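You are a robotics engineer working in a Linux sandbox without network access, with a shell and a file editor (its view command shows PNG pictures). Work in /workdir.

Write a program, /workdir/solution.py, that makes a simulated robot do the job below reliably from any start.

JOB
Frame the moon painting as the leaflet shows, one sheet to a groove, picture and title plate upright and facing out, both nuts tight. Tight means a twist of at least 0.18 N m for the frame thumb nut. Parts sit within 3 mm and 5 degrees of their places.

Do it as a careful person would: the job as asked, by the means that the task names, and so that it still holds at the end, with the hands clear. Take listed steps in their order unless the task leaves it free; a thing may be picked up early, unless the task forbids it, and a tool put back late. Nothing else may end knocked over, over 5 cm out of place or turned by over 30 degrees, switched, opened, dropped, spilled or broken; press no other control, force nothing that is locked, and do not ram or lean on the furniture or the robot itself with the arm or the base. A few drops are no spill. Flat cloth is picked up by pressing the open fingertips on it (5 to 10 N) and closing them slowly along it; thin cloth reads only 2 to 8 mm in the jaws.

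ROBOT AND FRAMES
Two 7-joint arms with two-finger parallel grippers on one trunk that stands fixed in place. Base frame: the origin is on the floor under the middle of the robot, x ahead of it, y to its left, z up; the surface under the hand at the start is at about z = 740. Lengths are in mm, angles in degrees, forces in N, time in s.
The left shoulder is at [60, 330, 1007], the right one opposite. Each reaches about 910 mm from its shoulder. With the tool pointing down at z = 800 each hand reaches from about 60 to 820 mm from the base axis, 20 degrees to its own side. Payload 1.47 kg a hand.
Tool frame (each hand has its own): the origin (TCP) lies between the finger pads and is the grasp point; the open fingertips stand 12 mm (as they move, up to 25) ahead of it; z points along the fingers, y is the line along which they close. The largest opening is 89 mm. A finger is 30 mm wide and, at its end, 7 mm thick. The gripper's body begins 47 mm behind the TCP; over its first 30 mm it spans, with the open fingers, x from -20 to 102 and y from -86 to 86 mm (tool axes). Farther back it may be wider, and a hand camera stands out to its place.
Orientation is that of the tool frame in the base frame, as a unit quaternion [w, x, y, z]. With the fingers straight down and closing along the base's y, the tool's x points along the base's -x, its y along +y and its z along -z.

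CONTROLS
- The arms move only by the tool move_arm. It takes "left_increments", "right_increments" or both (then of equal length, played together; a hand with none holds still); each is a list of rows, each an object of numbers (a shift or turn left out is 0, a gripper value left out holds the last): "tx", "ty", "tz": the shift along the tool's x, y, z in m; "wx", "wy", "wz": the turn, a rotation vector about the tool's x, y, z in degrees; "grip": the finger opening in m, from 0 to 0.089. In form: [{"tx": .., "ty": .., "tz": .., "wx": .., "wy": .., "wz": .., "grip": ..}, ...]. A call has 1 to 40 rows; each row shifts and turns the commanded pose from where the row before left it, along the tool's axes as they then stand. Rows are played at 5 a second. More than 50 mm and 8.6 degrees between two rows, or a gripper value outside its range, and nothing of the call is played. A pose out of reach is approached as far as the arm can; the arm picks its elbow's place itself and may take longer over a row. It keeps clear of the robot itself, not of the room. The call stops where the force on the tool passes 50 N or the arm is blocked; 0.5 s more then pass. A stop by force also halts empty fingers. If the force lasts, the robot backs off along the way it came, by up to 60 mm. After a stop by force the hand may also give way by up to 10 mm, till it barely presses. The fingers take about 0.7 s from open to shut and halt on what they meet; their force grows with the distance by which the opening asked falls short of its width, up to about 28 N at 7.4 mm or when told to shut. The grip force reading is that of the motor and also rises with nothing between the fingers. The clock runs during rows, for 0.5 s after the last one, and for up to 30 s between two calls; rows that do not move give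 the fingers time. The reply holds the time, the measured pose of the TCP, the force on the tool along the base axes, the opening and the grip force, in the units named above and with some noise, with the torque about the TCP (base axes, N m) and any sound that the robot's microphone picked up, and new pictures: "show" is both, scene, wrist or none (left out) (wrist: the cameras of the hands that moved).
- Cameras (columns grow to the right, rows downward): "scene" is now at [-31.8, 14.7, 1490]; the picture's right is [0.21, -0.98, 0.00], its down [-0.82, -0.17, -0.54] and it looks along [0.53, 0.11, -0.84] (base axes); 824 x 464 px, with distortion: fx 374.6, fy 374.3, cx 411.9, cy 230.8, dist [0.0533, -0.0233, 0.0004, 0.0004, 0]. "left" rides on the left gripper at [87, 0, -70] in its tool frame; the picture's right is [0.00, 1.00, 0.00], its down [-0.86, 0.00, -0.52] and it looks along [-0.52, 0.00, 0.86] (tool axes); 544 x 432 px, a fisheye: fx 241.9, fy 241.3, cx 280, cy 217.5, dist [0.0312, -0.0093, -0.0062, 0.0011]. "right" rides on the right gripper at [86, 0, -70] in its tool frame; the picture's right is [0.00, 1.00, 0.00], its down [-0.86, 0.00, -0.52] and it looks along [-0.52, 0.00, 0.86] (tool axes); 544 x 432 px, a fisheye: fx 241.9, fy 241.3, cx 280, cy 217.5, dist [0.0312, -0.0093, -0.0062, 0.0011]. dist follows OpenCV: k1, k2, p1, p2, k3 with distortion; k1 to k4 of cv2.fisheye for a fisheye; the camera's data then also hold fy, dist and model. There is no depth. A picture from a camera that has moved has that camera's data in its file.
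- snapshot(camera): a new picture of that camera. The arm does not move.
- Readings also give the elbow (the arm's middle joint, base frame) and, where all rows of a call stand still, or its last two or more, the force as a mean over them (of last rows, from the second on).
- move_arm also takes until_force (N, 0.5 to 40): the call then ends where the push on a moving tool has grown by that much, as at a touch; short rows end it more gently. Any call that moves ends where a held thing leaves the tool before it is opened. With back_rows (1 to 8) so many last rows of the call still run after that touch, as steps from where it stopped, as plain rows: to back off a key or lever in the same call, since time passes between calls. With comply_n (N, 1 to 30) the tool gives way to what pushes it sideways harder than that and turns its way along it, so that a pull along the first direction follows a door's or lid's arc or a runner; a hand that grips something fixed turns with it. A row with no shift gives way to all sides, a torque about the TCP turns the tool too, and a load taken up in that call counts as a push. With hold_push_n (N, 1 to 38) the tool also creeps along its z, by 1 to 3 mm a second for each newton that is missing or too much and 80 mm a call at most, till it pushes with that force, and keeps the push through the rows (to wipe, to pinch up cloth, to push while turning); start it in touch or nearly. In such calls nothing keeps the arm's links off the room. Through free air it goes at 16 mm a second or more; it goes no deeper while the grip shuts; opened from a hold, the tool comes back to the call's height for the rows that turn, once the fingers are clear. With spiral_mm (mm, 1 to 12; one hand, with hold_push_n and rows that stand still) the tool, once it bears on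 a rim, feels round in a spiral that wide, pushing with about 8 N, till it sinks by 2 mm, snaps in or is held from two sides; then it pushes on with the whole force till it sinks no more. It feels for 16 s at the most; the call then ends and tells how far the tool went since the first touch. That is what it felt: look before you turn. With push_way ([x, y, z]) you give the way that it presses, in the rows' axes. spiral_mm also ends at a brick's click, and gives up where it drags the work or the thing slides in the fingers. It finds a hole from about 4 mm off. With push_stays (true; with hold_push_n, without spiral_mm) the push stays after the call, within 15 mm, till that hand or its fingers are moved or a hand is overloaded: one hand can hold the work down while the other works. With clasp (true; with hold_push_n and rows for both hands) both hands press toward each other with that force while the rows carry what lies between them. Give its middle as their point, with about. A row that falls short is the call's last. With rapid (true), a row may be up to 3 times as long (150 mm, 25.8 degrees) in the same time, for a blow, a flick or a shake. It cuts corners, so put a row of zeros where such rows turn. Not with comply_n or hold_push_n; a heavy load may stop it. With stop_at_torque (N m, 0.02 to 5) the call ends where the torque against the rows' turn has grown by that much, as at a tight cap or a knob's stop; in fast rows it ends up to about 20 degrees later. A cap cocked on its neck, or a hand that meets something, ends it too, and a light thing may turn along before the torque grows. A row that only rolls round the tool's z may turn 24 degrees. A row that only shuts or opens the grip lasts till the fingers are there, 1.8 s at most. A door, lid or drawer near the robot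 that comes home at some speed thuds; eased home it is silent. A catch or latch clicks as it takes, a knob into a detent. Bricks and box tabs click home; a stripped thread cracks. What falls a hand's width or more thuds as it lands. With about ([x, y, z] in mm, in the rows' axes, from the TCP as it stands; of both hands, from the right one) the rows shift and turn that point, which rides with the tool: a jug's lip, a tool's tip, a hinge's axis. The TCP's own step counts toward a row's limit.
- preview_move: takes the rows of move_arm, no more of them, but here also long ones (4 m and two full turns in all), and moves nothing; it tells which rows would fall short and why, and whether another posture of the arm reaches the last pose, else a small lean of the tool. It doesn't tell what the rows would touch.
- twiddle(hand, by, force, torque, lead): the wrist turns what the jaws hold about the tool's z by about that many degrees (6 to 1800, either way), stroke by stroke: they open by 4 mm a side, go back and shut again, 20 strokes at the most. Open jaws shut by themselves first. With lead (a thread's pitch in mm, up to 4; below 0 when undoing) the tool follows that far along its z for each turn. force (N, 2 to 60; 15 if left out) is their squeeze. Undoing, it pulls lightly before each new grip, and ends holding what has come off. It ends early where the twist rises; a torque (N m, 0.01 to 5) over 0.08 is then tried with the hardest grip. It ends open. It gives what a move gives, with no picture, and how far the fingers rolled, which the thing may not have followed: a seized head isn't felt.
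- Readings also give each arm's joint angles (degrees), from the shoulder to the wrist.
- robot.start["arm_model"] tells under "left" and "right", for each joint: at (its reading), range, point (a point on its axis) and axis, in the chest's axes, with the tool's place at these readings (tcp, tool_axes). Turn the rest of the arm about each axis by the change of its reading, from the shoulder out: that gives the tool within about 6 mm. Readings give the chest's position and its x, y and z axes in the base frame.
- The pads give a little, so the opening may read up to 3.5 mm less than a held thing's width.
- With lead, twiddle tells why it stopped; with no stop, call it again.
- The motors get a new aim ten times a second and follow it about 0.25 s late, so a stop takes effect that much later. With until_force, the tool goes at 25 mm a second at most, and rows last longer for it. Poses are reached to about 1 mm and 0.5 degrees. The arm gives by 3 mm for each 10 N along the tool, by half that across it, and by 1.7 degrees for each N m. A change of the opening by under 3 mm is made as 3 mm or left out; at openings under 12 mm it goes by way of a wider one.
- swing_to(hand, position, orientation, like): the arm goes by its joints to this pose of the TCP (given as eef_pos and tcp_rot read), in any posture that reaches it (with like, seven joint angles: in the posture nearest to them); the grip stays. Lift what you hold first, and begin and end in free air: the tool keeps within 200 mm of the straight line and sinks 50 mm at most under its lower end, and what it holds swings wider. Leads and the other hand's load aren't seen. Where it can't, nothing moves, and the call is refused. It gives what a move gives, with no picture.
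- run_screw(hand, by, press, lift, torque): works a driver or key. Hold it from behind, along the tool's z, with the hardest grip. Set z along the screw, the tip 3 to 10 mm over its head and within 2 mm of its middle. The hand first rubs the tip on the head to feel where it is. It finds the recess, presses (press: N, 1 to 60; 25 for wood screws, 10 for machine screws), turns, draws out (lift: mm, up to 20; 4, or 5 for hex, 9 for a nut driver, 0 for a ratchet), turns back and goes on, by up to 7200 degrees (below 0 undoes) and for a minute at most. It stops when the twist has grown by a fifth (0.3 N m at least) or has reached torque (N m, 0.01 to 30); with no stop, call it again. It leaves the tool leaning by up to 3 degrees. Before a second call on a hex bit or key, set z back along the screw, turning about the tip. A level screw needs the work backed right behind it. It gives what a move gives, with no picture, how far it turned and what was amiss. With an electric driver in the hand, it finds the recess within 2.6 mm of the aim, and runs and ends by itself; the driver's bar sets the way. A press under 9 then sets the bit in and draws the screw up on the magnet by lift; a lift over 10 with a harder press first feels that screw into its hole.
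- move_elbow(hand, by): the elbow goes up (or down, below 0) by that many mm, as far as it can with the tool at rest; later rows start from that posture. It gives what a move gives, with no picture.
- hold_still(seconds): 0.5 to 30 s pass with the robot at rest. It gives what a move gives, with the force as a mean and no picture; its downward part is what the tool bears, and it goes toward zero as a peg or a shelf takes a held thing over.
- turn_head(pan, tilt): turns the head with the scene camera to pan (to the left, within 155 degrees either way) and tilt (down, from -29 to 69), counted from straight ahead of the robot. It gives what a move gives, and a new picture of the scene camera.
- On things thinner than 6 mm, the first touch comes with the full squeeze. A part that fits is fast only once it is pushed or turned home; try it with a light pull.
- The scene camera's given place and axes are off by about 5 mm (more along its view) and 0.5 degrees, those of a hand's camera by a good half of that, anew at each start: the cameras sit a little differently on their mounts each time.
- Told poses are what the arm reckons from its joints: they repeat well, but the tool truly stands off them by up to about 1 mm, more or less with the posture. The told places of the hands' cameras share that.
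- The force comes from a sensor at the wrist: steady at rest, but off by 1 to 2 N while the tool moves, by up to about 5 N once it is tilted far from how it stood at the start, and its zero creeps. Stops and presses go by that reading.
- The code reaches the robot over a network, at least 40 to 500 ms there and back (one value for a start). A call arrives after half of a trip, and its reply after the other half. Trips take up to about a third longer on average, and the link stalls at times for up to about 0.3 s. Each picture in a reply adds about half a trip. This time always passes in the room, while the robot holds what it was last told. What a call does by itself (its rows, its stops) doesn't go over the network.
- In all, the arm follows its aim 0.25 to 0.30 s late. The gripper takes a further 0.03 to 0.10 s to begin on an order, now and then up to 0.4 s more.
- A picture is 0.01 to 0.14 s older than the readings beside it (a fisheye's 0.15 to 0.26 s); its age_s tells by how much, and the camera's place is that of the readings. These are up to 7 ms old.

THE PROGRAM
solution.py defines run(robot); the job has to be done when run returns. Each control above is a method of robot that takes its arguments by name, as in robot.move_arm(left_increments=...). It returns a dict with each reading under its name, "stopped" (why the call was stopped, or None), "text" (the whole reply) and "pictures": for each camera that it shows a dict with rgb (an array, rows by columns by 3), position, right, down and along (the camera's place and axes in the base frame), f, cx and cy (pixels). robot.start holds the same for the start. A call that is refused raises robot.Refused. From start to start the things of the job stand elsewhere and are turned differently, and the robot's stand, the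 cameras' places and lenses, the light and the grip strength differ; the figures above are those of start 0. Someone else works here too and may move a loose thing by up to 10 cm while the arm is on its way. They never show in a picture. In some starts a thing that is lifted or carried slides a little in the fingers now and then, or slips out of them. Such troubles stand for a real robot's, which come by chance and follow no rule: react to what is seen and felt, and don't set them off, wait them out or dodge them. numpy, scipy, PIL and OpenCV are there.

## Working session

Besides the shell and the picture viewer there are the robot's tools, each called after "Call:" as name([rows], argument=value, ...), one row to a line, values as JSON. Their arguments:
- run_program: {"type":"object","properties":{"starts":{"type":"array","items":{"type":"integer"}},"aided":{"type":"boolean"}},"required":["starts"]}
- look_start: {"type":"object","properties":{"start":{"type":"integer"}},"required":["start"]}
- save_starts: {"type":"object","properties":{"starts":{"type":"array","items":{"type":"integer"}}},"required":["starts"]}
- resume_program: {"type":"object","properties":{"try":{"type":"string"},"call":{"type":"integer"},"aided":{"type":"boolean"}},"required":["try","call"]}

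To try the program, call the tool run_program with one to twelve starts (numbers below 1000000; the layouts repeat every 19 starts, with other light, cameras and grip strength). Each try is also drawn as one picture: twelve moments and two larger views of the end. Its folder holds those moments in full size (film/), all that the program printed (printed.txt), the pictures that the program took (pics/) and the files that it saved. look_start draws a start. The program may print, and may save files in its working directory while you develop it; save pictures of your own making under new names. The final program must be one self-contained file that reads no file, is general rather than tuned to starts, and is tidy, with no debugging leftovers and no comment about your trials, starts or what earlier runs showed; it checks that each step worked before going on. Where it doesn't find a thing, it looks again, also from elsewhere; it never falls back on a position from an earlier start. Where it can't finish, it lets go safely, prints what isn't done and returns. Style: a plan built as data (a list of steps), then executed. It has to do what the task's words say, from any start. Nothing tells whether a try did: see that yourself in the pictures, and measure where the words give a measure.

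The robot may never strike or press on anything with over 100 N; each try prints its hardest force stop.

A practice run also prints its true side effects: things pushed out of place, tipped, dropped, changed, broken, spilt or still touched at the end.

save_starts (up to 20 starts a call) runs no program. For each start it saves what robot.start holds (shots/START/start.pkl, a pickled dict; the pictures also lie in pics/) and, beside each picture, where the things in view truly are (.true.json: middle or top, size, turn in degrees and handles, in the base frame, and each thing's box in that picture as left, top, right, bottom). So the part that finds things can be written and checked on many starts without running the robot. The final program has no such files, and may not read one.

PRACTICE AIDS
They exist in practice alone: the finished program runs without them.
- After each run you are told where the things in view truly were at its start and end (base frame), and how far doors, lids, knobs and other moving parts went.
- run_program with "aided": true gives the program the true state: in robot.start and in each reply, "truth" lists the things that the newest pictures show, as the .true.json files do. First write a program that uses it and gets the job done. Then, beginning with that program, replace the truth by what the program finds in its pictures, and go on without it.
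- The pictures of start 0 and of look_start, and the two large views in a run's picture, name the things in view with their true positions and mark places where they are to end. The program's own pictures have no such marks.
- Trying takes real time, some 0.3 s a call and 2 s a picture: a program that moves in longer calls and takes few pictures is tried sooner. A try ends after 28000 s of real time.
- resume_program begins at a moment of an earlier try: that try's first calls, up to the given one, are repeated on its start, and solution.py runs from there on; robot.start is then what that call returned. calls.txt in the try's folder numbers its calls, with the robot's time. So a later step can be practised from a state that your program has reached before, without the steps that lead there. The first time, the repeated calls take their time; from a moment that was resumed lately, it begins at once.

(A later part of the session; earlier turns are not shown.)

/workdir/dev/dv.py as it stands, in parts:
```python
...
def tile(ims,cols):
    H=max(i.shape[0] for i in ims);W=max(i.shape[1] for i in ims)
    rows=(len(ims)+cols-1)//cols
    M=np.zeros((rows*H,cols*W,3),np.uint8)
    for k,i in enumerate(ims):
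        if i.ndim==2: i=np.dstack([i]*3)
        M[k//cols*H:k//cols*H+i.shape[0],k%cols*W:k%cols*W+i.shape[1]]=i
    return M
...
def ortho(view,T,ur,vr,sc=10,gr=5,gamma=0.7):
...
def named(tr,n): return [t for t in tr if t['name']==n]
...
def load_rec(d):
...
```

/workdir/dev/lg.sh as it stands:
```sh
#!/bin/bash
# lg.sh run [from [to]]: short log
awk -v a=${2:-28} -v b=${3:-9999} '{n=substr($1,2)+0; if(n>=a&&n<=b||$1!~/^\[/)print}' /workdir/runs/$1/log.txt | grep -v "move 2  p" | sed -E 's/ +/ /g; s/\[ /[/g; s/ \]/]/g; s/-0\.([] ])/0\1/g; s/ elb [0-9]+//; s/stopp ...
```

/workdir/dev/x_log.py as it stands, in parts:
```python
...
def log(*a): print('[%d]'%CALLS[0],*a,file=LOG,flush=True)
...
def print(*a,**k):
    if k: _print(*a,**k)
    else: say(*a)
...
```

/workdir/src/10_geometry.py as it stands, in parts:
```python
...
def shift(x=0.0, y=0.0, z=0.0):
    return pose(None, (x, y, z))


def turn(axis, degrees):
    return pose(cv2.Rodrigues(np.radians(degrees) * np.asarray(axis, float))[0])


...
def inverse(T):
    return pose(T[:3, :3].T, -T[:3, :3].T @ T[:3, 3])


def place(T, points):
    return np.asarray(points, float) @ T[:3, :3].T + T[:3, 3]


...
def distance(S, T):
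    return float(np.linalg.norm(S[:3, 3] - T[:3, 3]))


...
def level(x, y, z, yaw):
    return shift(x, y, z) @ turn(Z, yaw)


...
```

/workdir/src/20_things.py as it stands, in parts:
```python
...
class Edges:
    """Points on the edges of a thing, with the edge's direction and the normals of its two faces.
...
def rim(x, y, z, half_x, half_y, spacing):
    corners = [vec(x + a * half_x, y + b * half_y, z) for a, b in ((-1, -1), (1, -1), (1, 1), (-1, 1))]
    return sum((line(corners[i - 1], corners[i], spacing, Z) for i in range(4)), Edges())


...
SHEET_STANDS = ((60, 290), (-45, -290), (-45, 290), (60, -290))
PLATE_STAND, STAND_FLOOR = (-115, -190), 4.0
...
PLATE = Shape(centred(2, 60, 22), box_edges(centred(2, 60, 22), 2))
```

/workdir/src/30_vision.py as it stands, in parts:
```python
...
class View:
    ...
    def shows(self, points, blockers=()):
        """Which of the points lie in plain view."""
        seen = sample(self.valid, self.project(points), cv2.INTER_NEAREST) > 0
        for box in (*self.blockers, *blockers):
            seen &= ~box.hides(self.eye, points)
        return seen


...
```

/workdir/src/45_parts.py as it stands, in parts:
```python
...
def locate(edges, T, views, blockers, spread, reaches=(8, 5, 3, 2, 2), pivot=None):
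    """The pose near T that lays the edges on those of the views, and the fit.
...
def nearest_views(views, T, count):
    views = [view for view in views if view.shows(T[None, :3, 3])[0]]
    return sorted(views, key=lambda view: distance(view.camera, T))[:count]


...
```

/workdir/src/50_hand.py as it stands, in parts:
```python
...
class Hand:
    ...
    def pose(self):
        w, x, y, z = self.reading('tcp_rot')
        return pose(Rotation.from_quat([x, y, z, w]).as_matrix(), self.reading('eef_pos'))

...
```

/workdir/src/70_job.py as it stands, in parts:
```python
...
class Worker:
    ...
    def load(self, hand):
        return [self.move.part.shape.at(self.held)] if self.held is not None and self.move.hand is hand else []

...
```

View /tmp/m.png

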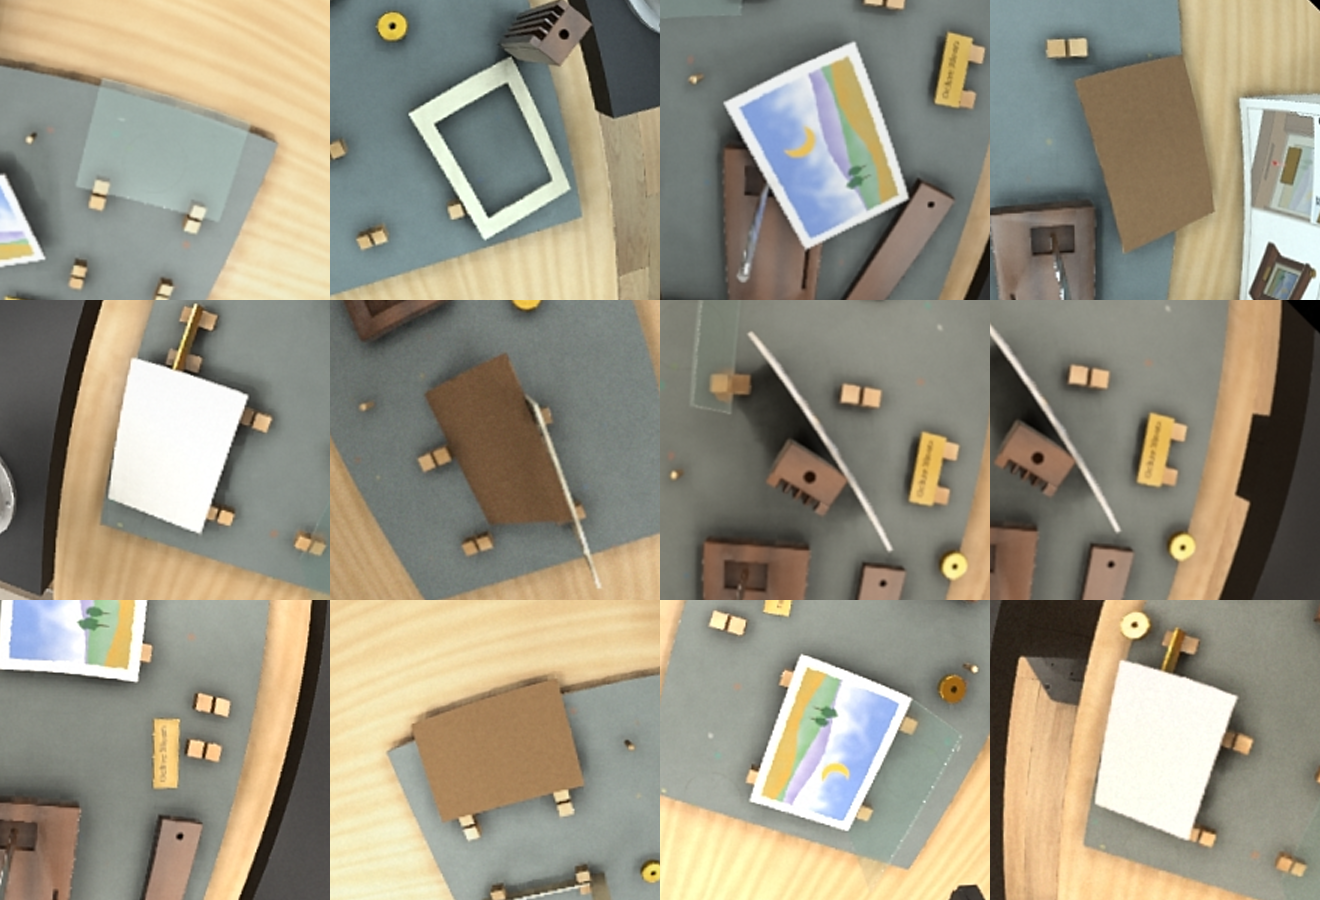

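```bash
cd /workdir && cat > /tmp/a.py <<'E'
exec(open('/workdir/dev/dv.py').read())
R=load_rec('/workdir/runs/030_start46');B=R['board'];ims=[]
for (x,y),z in (((-45,-290),15),((-115,-190),9),((60,290),15)):
    T=B@shift(x,y,z);V=sorted([v for v in R['V'][60:] if v.shows(T[None,:3,3])[0]],key=lambda v:distance(v.camera,T))
    for v in (V[0],V[2]) if z==9 else V[:2]:
        ims.append(ortho(v,T@pose(np.array([[0,1,0],[1,0,0],[0,0,-1.]])),(-60,60),(-20,20),sc=5,gr=10,gamma=1));print(v.n,place(inverse(T),v.eye).round())
cv2.imwrite('/tmp/m.png',tile(ims,2))
E
python3 /tmp/a.py
```

```text
86 [-182.  100.   43.]
85 [-185.   99.   88.]
86 [-112.   -0.   49.]
60 [153. 105. 265.]
61 [-116.  -50.  134.]
67 [-44. -85. 295.]
```

View /tmp/m.png

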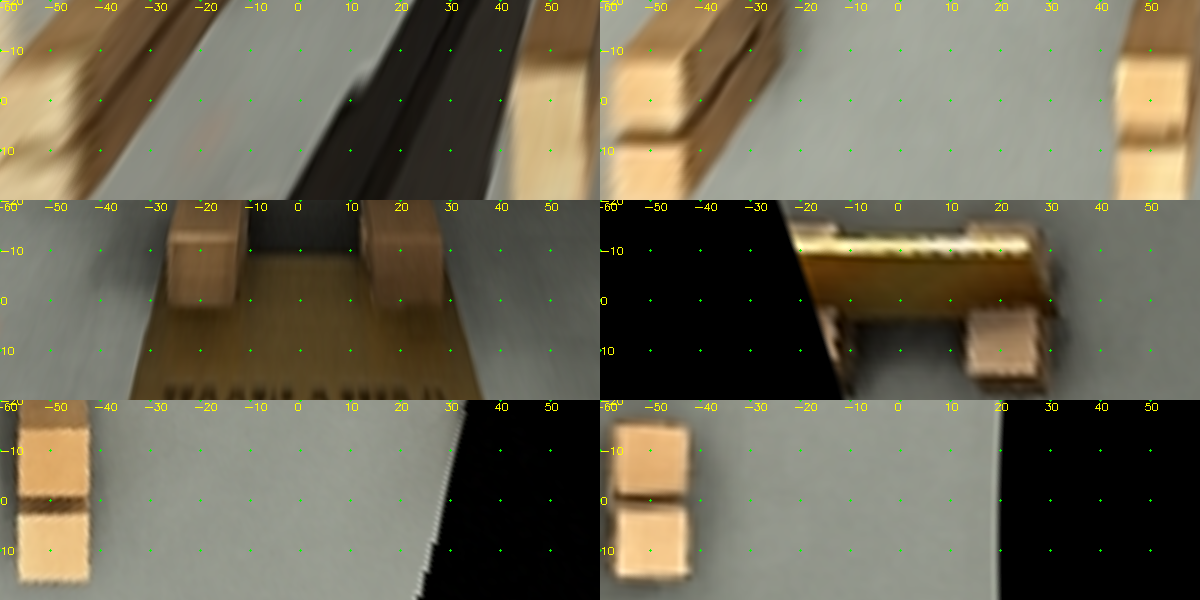

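```bash
cd /workdir && cat > /tmp/a.py <<'E'
exec(open('/workdir/dev/dv.py').read())
np.set_printoptions(precision=1)
def model(y): return sum((rim(a*8.5,b*y,0,7,7,2) for a in(1,-1) for b in(1,-1)),Edges())
for d,n0 in (('030_start46',64),('030_start44',51),('030_start42',60),('030_start53',54)):
    R=load_rec('/workdir/runs/'+d);B=R['board'];V=[v for v in R['V'][n0:] if v.why=='look_round'][:12];out=[]
    for (x,y),z,w in [(s,15,50) for s in SHEET_STANDS]+[(PLATE_STAND,9,20)]:
        best=max((locate(model(w),B@shift(x+dx,y,z),nearest_views(V,B@shift(x,y,z),6),[],(3,3,3,.01,.01,.01),(4,3,2,2)) for dx in(-5,0,5)),key=lambda e:e[1].support)
        out.append('%s %.2f'%((inverse(B)@best[0])[:3,3],best[1].support))
    print(d,*out)
E
python3 /tmp/a.py| sed -E 's/ +/ /g; s/\[ /[/g'; grep -h "^\[[0-9]*\] stand" runs/030_start{38,43,46}/log.txt | cut -c1-130 | sed -E 's/ +/ /g; s/\[ /[/g' | head -12
```

```text
030_start46 [59.8 290.4 15.3] 0.99 [-40.1 -290.1 15.5] 0.99 [-40.2 290.6 15.1] 1.00 [59.8 -290.1 15. ] 0.97 [-115.2 -190.3 9. ] 0.84
030_start44 [59.9 290.1 14.9] 0.94 [-39.8 -290. 15.3] 0.99 [-40.2 289.9 15.1] 0.93 [59.9 -289.8 15.9] 1.00 [-114.7 -190.1 9.3] 0.83
030_start42 [59.9 289.9 15.7] 0.99 [-39.6 -289.1 16.2] 0.98 [-39.9 290. 15.9] 0.99 [60.1 -289. 15.9] 0.99 [-114.3 -189.4 10. ] 0.83
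030_start53 [60.3 291.1 16.6] 0.90 [-40.9 -290.7 14.3] 0.91 [-40. 291.1 15.5] 0.90 [59.2 -290.5 14.1] 0.90 [-115.7 -190.9 9.2] 0.71
[27] stand backing board [2, 0, 1] sup [0.89, 0.89, 0.29] d [-2.9 1. -0.4] err [0.8 0. -0.3] tilt 3.6/3
[27] stand painting [8, 6, 9] sup [0.67, 0.66, 0.66] d [-0.1 -0.3 0.5] err [-3.5 -1.2 0.6] tilt 2.2/3
[27] stand mount [2, 0, 3] sup [0.65, 0.7, 0.7] d [0.8 1.4 0. ] err [-0.5 0.4 0.1] tilt 0.4/3
[27] stand pane [8, 6, 7] sup [0.27, 0.57, 0.57] d [2.8 0.1 -0.5] err [-0.6 -0.8 -0.4] tilt 3.3/3
[27] stand plate [8, 6, 9] sup [0.95, 0.96, 0.76] d [-1. -0.5 0.3] err [-1.3 -1.2 -0.1] tilt 2.5/0
[152] stand backing board [47, 48] sup [0.97, 0.25, 0.22] d [-1.4 -0. 0.4] err [0.4 0. 0.1] tilt 5.0/5
[168] stand painting [51, 52] sup [0.38, 0.42, 0.27] d [1.8 -0.3 0. ] err [0.3 -1.5 0.7] tilt 0.4/5
[184] stand mount [55, 56] sup [0.58, 0.63, 0.28] d [-2.2 -1.2 -0.4] err [-0.7 -0.8 -0.3] tilt 2.2/5
[200] stand pane [59, 60] sup [0.17, 0.2, 0.69] d [1.6 0.1 0.1] err [-0. -0.8 -0.3] tilt 4.3/4
[287] stand plate [79] sup [0.98, 0.94, 0.94] d [1.5 1.1 0.9] err [0.2 -0.1 0.8] tilt 0.1/0
[290] stand plate [80] sup [1.0, 0.98, 0.98] d [-0.1 -0. 0.2] err [0.1 -0.2 1. ] tilt 2.9/0
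[27] stand backing board [2, 0, 1] sup [0.91, 0.91, 0.36] d [-2.8 -0. -0.3] err [0.2 0.3 -0.1] tilt 3.2/3
```

```bash
cd /workdir && cat > /tmp/a.py <<'E'
exec(open('/workdir/dev/dv.py').read())
ims=[];F=pose(np.array([[0,0,1],[-1,0,0],[0,-1,0.]]),(-1,0,0))
for d in ('030_start46','030_start38','030_start42','030_start43','030_start53','030_start54'):
    R=load_rec('/workdir/runs/'+d)
    rs=[r for r in R['rec'] if r['name']=='PLATE' and len(r['views'])==1]
    if not rs: continue
    for who in ('first','sight_held'):
        c=[r for r in rs if (r['who']==who or who=='first' and r['views']==rs[0]['views'])]
        r=max(c,key=lambda r:r['support']);v=R['V'][r['views'][0]]
        ims.append(ortho(v,r['R']@F,(-32,32),(-13,13),sc=5,gr=0,gamma=1))
for s in (0,3):
    R=load_rec('/workdir/runs/031_start%d'%s);n0=[r for r in R['rec'] if r['who']=='after'][0]['views'][0]
    t=named(R['V'][n0+8].truth,'title plate')[0];T=level(*t['centre'],t['yaw']+90)@turn(Y,90)
    V=nearest_views(R['V'][n0:],T,4);T,fit=locate(PLATE.edges,T,V,[],(2,2,2,2,2,2))
    for v in V[:2]: ims.append(ortho(v,T@F,(-32,32),(-13,13),sc=5,gr=0,gamma=1))
cv2.imwrite('/tmp/m.png',tile(ims,4))
E
python3 /tmp/a.py
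```

```text
(no output)
```

View /tmp/m.png

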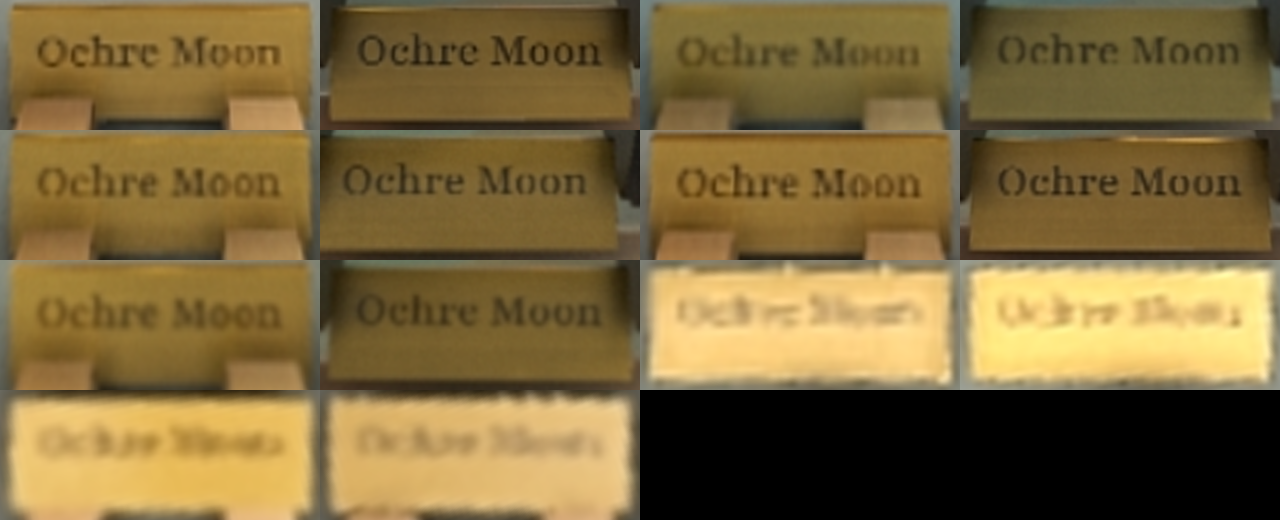

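```bash
cd /workdir && python3 - <<'E'
import re,glob,numpy as np,collections
S=collections.defaultdict(list)
for f in sorted(glob.glob('runs/02[6-9]*/log.txt')+glob.glob('runs/030*/log.txt')):
    cur=''
    for l in open(f):
        m=re.search(r'TAKE (\w+)',l)
        if m: cur=m.group(1)
        m=re.search(r'held v (\d+) sup ([\d.]+).* d \[(.*?)\] \[(.*?)\](.*)',l)
        if m:
            d=np.array(m.group(3).split(),float);r=np.array(m.group(4).split(),float)
            if np.abs(d).max()>2.5 or np.abs(r).max()>3: print(f.split('/')[1],cur,m.group(1),m.group(2),d,r,re.sub(' +',' ',m.group(5)))
        m=re.search(r'\] (check|attempt) (\w+) v .* sup ([\d.]+) n (\d+) d \[(.*?)\]',l)
        if m and '030' in f: S[cur+' '+m.group(1)].append('%.2f/%s/%.1f'%(float(m.group(3)),m.group(4),np.abs(np.array(m.group(5).split(),float)).max()))
for k in S: print(k,*S[k])
E
```

```text
029_start3 rail 56 0.75 [-1.  -0.1  3.4] [ 0.  0. -0.]  err [ 0.4 -0.8 -0.2] tilt 0.0/0
029_start3 nut 61 0.77 [-3.5 -0.2  2.8] [-0.  -0.4  0. ]  err [ 1.5 3.6 -4. ] tilt 0.4/1
029_start9 nut 160 0.77 [-3.3 -0.2  3. ] [ 0.  -0.2  0. ]  err [ 3.1 2.8 -3.9] tilt 0.4/0
030_start42 rail 43 0.77 [-0.1 -0.  -0.6] [-0.  -4.3  0. ]  err [-0.1 0.6 -1.5] tilt 4.1/5
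030_start43 rail 59 0.76 [-0.1 -0.2 -0.3] [-0.  -4.7 -0. ]  err [-0.3 0.4 -0.3] tilt 4.6/5
030_start54 rail 61 0.81 [ 0.  -0.  -0.8] [-0.  -4.4  0.1]  err [-0.1 1.2 -0.3] tilt 4.7/5
side check 0.95/102/0.9 0.92/106/0.4 0.78/97/1.2 0.88/105/0.5 0.80/96/1.2 0.80/97/1.0 0.93/98/1.2 0.84/100/0.4 0.98/107/0.4 0.86/96/1.9 0.88/99/1.0 0.79/103/1.0 0.95/104/0.5 0.92/96/1.3 0.87/96/1.3 0.76/95/1.3 0.85/98/1.1 0.85/100/0.9 0.77/95/1.4 0.90/106/0.5
backing check 1.00/49/0.2 1.00/51/0.7 0.50/56/0.3 0.94/51/1.0 1.00/51/0.1 1.00/52/0.2 1.00/52/0.1 1.00/51/0.4 0.96/49/1.3
painting check 1.00/51/1.3 1.00/51/0.9 0.59/56/0.1 1.00/53/0.6 1.00/52/0.7 1.00/51/1.4 0.50/56/0.2
mount check 1.00/52/1.0 0.98/52/0.3 1.00/51/0.3 1.00/52/0.6 0.96/53/0.2 1.00/51/0.9 1.00/51/0.2
pane check 0.52/54/0.7 1.00/55/1.2 0.89/56/0.2 1.00/54/0.6 0.98/53/1.0 1.00/55/2.2 1.00/54/0.3
rail check 0.80/126/1.0 0.94/120/0.2 0.87/121/0.6 0.91/119/0.1 0.95/118/0.2 0.89/122/0.6 0.92/118/0.2
nut check 0.98/44/1.2 0.59/44/0.2 1.00/44/0.4 0.68/44/0.9 0.66/44/0.6 0.50/44/0.8 0.93/44/0.7 0.89/44/0.8 0.98/44/0.3 0.89/44/0.8
nut attempt 1.00/44/1.1 0.93/44/1.0 1.00/44/1.6 0.86/44/1.0 0.73/44/0.5 0.89/44/1.4 0.93/44/1.1 0.89/44/0.7 0.95/44/0.5 0.70/44/0.4 0.84/44/1.0 0.77/44/0.8 0.64/44/0.4 0.73/44/1.2 0.59/44/0.7 0.61/44/1.0 0.80/44/1.0 0.64/44/1.9 0.70/44/0.7 0.68/44/0.7 0.95/44/0.9 0.95/44/0.6 1.00/44/0.8 0.39/44/1.7
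plate check 1.00/48/0.7 1.00/48/0.8 0.94/48/0.3 1.00/48/0.7
```

```bash
cd /workdir && for s in 42 43 54; do W=150 dev/lg.sh 030_start$s | awk '/TAKE rail/{p=1} /TAKE nut/{p=0} p' | sed -E 's/cpu.*//' | cut -c1-125 | grep -v "foot/" | head -12; echo; done
```

```text
[148] TAKE rail left pitch 0 w 40 cost 1.0 at [-65. -33.6 7.] tilt 0 to [38.7 -0.3 135.1] 
[151] sight RAIL v [40] sup 0.99 n 146 d [0. -0.3 0.1] 0.0 err [-0.1 0.5 -0.8] tilt 0.0/0
[153] t461 l move 7 until_=5 p [369.6 76.5 778.5] F [-0.3 -0.1 0.4] T [0.02, -0.06, 0.0] op 49.9 
[154] sight RAIL v [41] sup 0.92 n 112 d [-0.2 0 0.] 0.0 err [-0.4 0.4 -0.8] tilt 0.0/0
[159] held v 42 sup 0.81 n 106 x1 d [0.5 0.7 0.4] [0 0.3 0.1] err [-0.4 0. -0.8] tilt 0.4/0
[161] t479 l move 13 until_=3.5 p [474.2 110.2 920.4] F [-0.6 -0.6 0.5] T [0.08, -0.05, 0.01] op 40.0 row 10: TOUCH 
[162] t481 l move 3 hold_p=8 p [474.2 110.1 917.2] F [-1.9 0. 4.4] T [0.29, 0.0, 0.0] op 40.0 
[163] t483 l move 5 until_=10 p [474.3 110.2 913.7] F [-2.7 0.1 2.2] T [-0.2, 0.06, 0.07] op 40.0 row 5: TOUCH 
[163] LOWER rail False aim [0. 0.] at [-0.1 -0.3 6.6] turn [-0.2 0. 0.]
[166] held v 43 sup 0.77 n 100 x4 d [-0.1 0 -0.6] [0 -4.3 0.] err [-0.1 0.6 -1.5] tilt 4.1/5
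[168] held v 44 sup 0.74 n 100 x1 d [-0.1 0 0.] [0 0.2 0.] err [-0.8 -0.1 -1.2] tilt 0.2/0
[170] t496 l move 13 until_=3.5 p [474.4 111.3 930.9] F [-0.6 0.1 -0.2] T [-0.03, -0.01, -0.05] op 40.0 row 6: TOUCH 

[188] TAKE rail left pitch 0 w 40 cost 0.0 at [-85. -0.5 6.8] tilt 0 to [38.2 -0.2 135.] 
[191] sight RAIL v [56] sup 0.98 n 146 d [0.2 -0.1 0.3] 0.0 err [-0.8 0. -0.2] tilt 0.1/0
[193] t510 l move 7 until_=5 p [340.3 88.2 778.8] F [-0.3 0. 0.2] T [0.01, -0.03, 0.0] op 63.6 
[194] sight RAIL v [57] sup 0.87 n 135 d [0.2 -0.3 0.] 0.0 err [-0.6 -0.3 -0.2] tilt 0.1/0
[199] held v 58 sup 0.75 n 133 x1 d [-0.2 0.2 -0.1] [0 -0.4 0.1] err [-0.8 -0.5 -0.2] tilt 0.4/0
[201] t524 l move 13 until_=3.5 p [463.7 87. 922.5] F [-0.4 0. -1.] T [0.03, 0.0, 0.03] op 40.0 row 9: TOUCH 
[202] t526 l move 3 hold_p=8 p [464. 86.8 918.3] F [-1.4 -0.2 3.8] T [0.39, 0.01, 0.12] op 40.0 
[203] t527 l move 5 until_=10 p [463.7 87.2 914.5] F [0.3 -0.1 -0.3] T [-0.08, -0.04, 0.03] op 40.0 row 5: TOUCH 
[203] LOWER rail False aim [0 0] at [-0.5 -0.3 7.8] turn [-0.3 0.4 -0.1]
[206] held v 59 sup 0.76 n 111 x4 d [-0.1 -0.2 -0.3] [0 -4.7 0] err [-0.3 0.4 -0.3] tilt 4.6/5
[208] held v 60 sup 0.79 n 111 x1 d [-0.1 0. 0.2] [0. 0.3 0] err [-1. 0.4 -0.9] tilt 0.5/0
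[210] t538 l move 13 until_=3.5 p [463.7 89. 930.3] F [-1.4 0. -0.7] T [0.03, -0.02, 0.08] op 40.0 row 7: TOUCH 

[222] TAKE rail left pitch 0 w 40 cost 0.0 at [-93.1 -47.3 6.8] tilt 0 to [38.8 -0.2 135.] 
[225] sight RAIL v [58] sup 0.99 n 146 d [0.7 0.2 0.3] 0.0 err [-0.3 1. -0.2] tilt 0.1/0
[227] t627 l move 7 until_=5 p [391.6 63.5 779.1] F [-0.6 0.2 0.2] T [-0.04, -0.08, 0.0] op 64.1 
[228] sight RAIL v [59] sup 0.83 n 137 d [-0.1 -0.3 0] 0.0 err [-0.4 0.7 -0.2] tilt 0.1/0
[233] held v 60 sup 0.87 n 127 x1 d [0.6 0.9 -0.4] [0 -0.4 0.] err [-0.9 0.7 0.3] tilt 0.5/0
[235] t642 l move 13 until_=3.5 p [525. 111.5 933.1] F [-0.3 0.4 -0.7] T [-0.06, -0.03, -0.01] op 40.0 row 5: TOUCH 
[236] t643 l move 3 hold_p=8 p [524.6 110.8 930.3] F [-0.6 0.9 3.9] T [0.26, -0.05, 0.0] op 40.0 
[237] t645 l move 9 until_=10 p [524.5 111.2 926.1] F [-1.2 0.6 -0.2] T [-0.02, -0.01, 0.08] op 40.0 row 5: TOUCH 
[238] t646 l move 3 hold_p=8 p [524.7 111.2 923.6] F [-2.7 -0.1 5.6] T [0.24, 0.02, -0.08] op 40.0 
[239] t648 l move 7 until_=10 p [524.7 111.1 921.9] F [-1.1 0.5 0.2] T [-0.26, 0.0, -0.1] op 40.0 row 5: TOUCH 
[240] t649 l move 3 hold_p=8 p [524.1 111.6 915.9] F [-2.6 0.7 3.9] T [-0.35, -0.09, 0.04] op 40.0 
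[241] t651 l move 4 until_=10 p [524. 111.4 913.5] F [-2. -0.1 0.3] T [-0.33, -0.06, 0.16] op 40.0 row 4: TOUCH 
```

```bash
cd /workdir && W=190 dev/lg.sh 030_start39 | awk '/TAKE painting/{p=1} p' | head -14; grep -n "" runs/030_start39/all.txt | sed -n '118,135p' | cut -d: -f2- | cut -c1-150; grep -n "preview" runs/030_start39/calls.txt | tail -5 | cut -c1-200; python3 -c "
import pickle;R=pickle.load(open('runs/030_start39/rec.pkl','rb'));print(R['board'].round(2))"
```

```text
[130] TAKE painting left pitch -20 w 2 cost 0.0 at [-44.3 -290.2 55.9] tilt 0 to [39. 1.8 74.1] cpu 30
[135] stand painting [41, 42] sup [0.43, 0.6, 0.36] d [-1.2 -0.3 -0.3] err [-2. 1. -0.7] tilt 1.2/5
[137] t372 l move 8 until_=5 p [487.9 -173.1 871.5] F [-0.4 -0.2 -0.1] T [0.0, -0.04, 0.02] op 28.1 
[139] SAY painting: there is no way to carry the painting; looking again.
[141] held v 43 sup 0.69 n 78 x1 d [0 0.6 0] [0.2 0. -0.2] err [-0.4 0.2 -0.9] tilt 0.7/1
[143] t380 l move 10 until_=3 p [489.9 -173. 882.7] F [-0.4 -0.3 0.] T [0.0, -0.02, 0.02] op 2.4 row 4: TOUCH 
[146] SAY Stopped: the left hand did not get to its pose. Not done: painting, mount, pane, top rail, left nut, left nut tight, right nut, right nut tight, title plate.
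[147] SAY The hands could not be cleared: the left hand did not get to its pose.
[147] END real 545 cpu 32 pics 44
118 l follow travel 4 [598.1, 400.5, 924.9] [-2.41, -2.54, 88.27] [108.0, -46.0, -97.0, 104.0, -49.0, 72.0, -68.0]
119 l stay look 1 [598.1, 400.5, 924.9] [-2.41, -2.54, 88.27] [108.0, -46.0, -97.0, 104.0, -49.0, 72.0, -67.0]
120 l follow settle 4 [609.1, 400.4, 899.6] [0.0, -0.13, 88.38] [114.0, -49.0, -102.0, 100.0, -50.0, 74.0, -68.0]
121 l follow touch 7 [608.4, 400.7, 871.6] [0.0, -0.13, 88.38] [115.0, -51.0, -104.0, 102.0, -52.0, 71.0, -66.0]
122 l stay grip 2 [608.4, 400.8, 871.5] [0.0, -0.13, 88.38] [115.0, -51.0, -104.0, 102.0, -52.0, 71.0, -66.0]
123 l follow move 4 [609.2, 400.9, 902.3] [0.0, -0.13, 88.54] [114.0, -49.0, -102.0, 100.0, -50.0, 75.0, -68.0]
124 l follow travel 21 [585.7, 113.0, 1005.2] [-0.25, -0.13, 86.27] [149.0, -43.0, -101.0, 85.0, -42.0, 86.0, -46.0]
125 l follow settle 3 [585.2, 114.0, 1005.6] [-0.25, -0.13, 86.19] [149.0, -43.0, -101.0, 85.0, -42.0, 86.0, -46.0]
126 l stay look 1 [585.7, 113.4, 1005.1] [-0.13, -0.13, 86.19] [149.0, -43.0, -101.0, 85.0, -42.0, 86.0, -46.0]
127 l follow lower 34 [586.3, 113.3, 904.9] [-0.13, -0.0, 86.19] [148.0, -48.0, -106.0, 96.0, -47.0, 74.0, -42.0]
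128 l stay grip 2 [586.2, 113.3, 904.9] [-0.13, -0.0, 86.19] [148.0, -48.0, -106.0, 96.0, -47.0, 74.0, -42.0]
129 l follow move 5 [586.4, 113.2, 953.5] [-0.13, -0.13, 86.19] [148.0, -45.0, -103.0, 91.0, -44.0, 80.0, -44.0]
130 l stay look 1 [586.4, 113.3, 953.5] [-0.13, -0.0, 86.19] [148.0, -45.0, -103.0, 91.0, -44.0, 80.0, -44.0]
131 l stay grip 2 [586.4, 113.3, 953.5] [-0.13, -0.0, 86.19] [148.0, -45.0, -103.0, 91.0, -44.0, 80.0, -44.0]
132 l follow travel 15 [428.4, -171.6, 924.8] [-15.15, 16.17, 87.46] [173.0, -49.0, -106.0, 99.0, -44.0, 53.0, -14.0]
133 l stay look 1 [428.8, -171.3, 925.1] [-15.27, 16.17, 87.45] [173.0, -49.0, -106.0, 99.0, -44.0, 53.0, -14.0]
134 l follow travel 4 [488.4, -172.8, 924.7] [-15.16, 16.18, 87.53] [175.0, -61.0, -101.0, 86.0, -54.0, 63.0, -17.0]
135 l stay look 1 [488.3, -172.7, 924.8] [-15.27, 16.17, 87.45] [175.0, -61.0, -101.0, 86.0, -54.0, 63.0, -17.0]
206:206 384.5 s preview_move
207:207 384.5 s preview_move
208:208 384.6 s preview_move
209:209 384.7 s preview_move
210:210 384.8 s preview_move
[[ 1.0000e+00  3.0000e-02  0.0000e+00  5.3991e+02]
 [-3.0000e-02  1.0000e+00  0.0000e+00  1.1207e+02]
 [ 0.0000e+00  0.0000e+00  1.0000e+00  7.5166e+02]
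 [ 0.0000e+00  0.0000e+00  0.0000e+00  1.0000e+00]]
```

```bash
cd /workdir && python3 - <<'E'
import pickle,glob,re,numpy as np
np.set_printoptions(precision=2,suppress=True,linewidth=170)
s=pickle.load(open('shots/0/start.pkl','rb'));m=s['arm_model']['left']
for k in m: print(k,np.array(m[k]).round(2).tolist())
J=[]
for f in glob.glob('runs/03[01]*/all.txt'):
    for l in open(f):
        a=re.findall(r'\[(.*?)\]',l)
        if len(a)==3: J.append([l.split()[1]=='l']+[float(x) for p in a for x in p.split(',')])
J=np.array(J);L=J[J[:,0]==1];print(L[:,7:].min(0),L[:,7:].max(0));R=J[J[:,0]==0];print(R[:,7:].min(0),R[:,7:].max(0))
b=np.degrees(np.arctan2(L[:,2]-330,L[:,1]-60))
for lo in range(-70,60,15):
    k=(b>=lo)&(b<lo+15)
    if k.any(): print(lo,k.sum(),np.percentile(L[k,7],[5,50,95]),np.percentile(L[k,8],[5,50,95]))
E
```

```text
at [40.21, -9.44, -12.48, 120.15, -2.23, 69.1, -151.28]
range [[-175.0, 175.0], [-116.0, 118.0], [-175.0, 175.0], [-3.0, 181.0], [-175.0, 175.0], [-95.0, 178.0], [-175.0, 175.0]]
point [[60.0, 330.0, 0.0], [60.0, 330.0, 0.0], [23.3, 361.0, 289.0], [69.2, 337.1, 297.4], [375.6, 172.9, 247.5], [375.6, 172.9, 247.5], [442.3, 136.5, 150.5]]
axis [[0.0, 0.0, -1.0], [0.65, 0.76, 0.0], [0.13, -0.11, -0.99], [0.47, 0.88, -0.04], [-0.82, 0.45, 0.36], [0.48, 0.88, 0.0], [-0.0, -0.0, 1.0]]Traceback (most recent call last):
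  File "<stdin>", line 4, in <module>
numpy._core._exceptions._UFuncOutputCastingError: Cannot cast ufunc 'multiply' output from dtype('float64') to dtype('bool') with casting rule 'same_kind'
```

```bash
cd /workdir && python3 - <<'E'
import pickle,glob,re,numpy as np
np.set_printoptions(precision=0,suppress=True,linewidth=170)
s=pickle.load(open('shots/0/start.pkl','rb'));m=s['arm_model']['left']
print({k:m[k] for k in list(m)[4:]});print(s['arm_model']['right']['axis'],s['arm_model']['right']['at'])
J=[]
for f in glob.glob('runs/03[01]*/all.txt'):
    for l in open(f):
        a=re.findall(r'\[(.*?)\]',l)
        if len(a)==3: J.append([l.split()[1]=='l']+[float(x) for p in a for x in p.split(',')])
J=np.array(J);L=J[J[:,0]==1];print(L[:,7:].min(0),L[:,7:].max(0));R=J[J[:,0]==0];print(R[:,7:].min(0),R[:,7:].max(0))
b=np.degrees(np.arctan2(L[:,2]-330,L[:,1]-60))
for lo in range(-70,60,15):
    k=(b>=lo)&(b<lo+15)
    if k.any(): print(lo,k.sum(),*[np.percentile(L[k,j],[5,50,95]) for j in (7,8,9)])
E
awk 'NR%12==0' runs/030_start39/all.txt | grep " l " | cut -d' ' -f1,3- | cut -c1-130
```

```text
{'slides': [False, False, False, False, False, False, False], 'tcp': [442.3, 136.6, 0.7], 'tool_axes': [[-1.0, -0.0007, -0.0002], [-0.0007, 1.0, 0.0008], [0.0002, 0.0008, -1.0]]}
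[[0.0, 0.0, 1.0], [-0.9579, 0.2871, 0.0], [-0.2026, -0.6759, 0.7086], [-0.6024, 0.6565, 0.454], [0.7567, 0.6508, 0.0629], [-0.6521, 0.7582, -0.0001], [0.0004, 0.0002, -1.0]] [73.31, -44.88, -40.05, 123.27, -27.06, 93.58, -139.31]
[-155.  -97. -158.   42.  -87.    4. -176.] [176.  88. 155. 181.  68. 124. 166.]
[-148.  -84. -158.   45.  -98.    2. -172.] [169.  78. 152. 176.  69. 132. 157.]
-70 131 [  9.  46. 116.] [-2. 25. 49.] [-63.  18.  57.]
-55 253 [ 10.  46. 175.] [-61.  20.  39.] [-101.   -1.   41.]
-40 855 [ 6. 27. 95.] [-40.   1.  28.] [-67.   4.  26.]
-25 729 [-119.   21.   91.] [-43.  -6.  42.] [-73.   0. 114.]
-10 319 [-30.  13.  66.] [-61.  -7.  22.] [-64. -11.  40.]
5 395 [-26.  19.  99.] [-65. -27.  21.] [-107.  -26.   16.]
20 135 [-36.  -1.  48.] [-59.  -6.  24.] [-66. -31.   6.]
35 146 [-36.   7.  49.] [-64. -39.  33.] [-45. -36.  -8.]
12 stay look 1 [465.5, 120.6, 1012.4] [15.96, -15.32, 92.03] [107.0, 28.0, -87.0, 103.0, 10.0, 84.0, -70.0]
36 follow move 4 [396.2, 176.0, 888.3] [0.0, -0.13, 111.76] [46.0, -14.0, -22.0, 144.0, -7.0, 49.0, -38.0]
48 stay look 1 [580.5, 195.5, 1020.8] [-1.54, -1.41, -93.88] [33.0, 12.0, -22.0, 94.0, 7.0, 75.0, 96.0]
60 follow touch 12 [399.3, 86.0, 857.2] [-0.0, -0.0, -174.73] [42.0, -0.0, -7.0, 137.0, 0.0, 43.0, 41.0]
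72 stay look 1 [552.3, 231.8, 991.4] [0.13, -0.0, -96.65] [83.0, 27.0, -85.0, 105.0, 28.0, 74.0, 74.0]
120 follow settle 4 [609.1, 400.4, 899.6] [0.0, -0.13, 88.38] [114.0, -49.0, -102.0, 100.0, -50.0, 74.0, -68.0]
132 follow travel 15 [428.4, -171.6, 924.8] [-15.15, 16.17, 87.46] [173.0, -49.0, -106.0, 99.0, -44.0, 53.0, -14.0]
144 stay grip 2 [489.9, -173.0, 882.7] [-15.78, 15.4, 87.3] [176.0, -64.0, -104.0, 88.0, -58.0, 59.0, -16.0]
```

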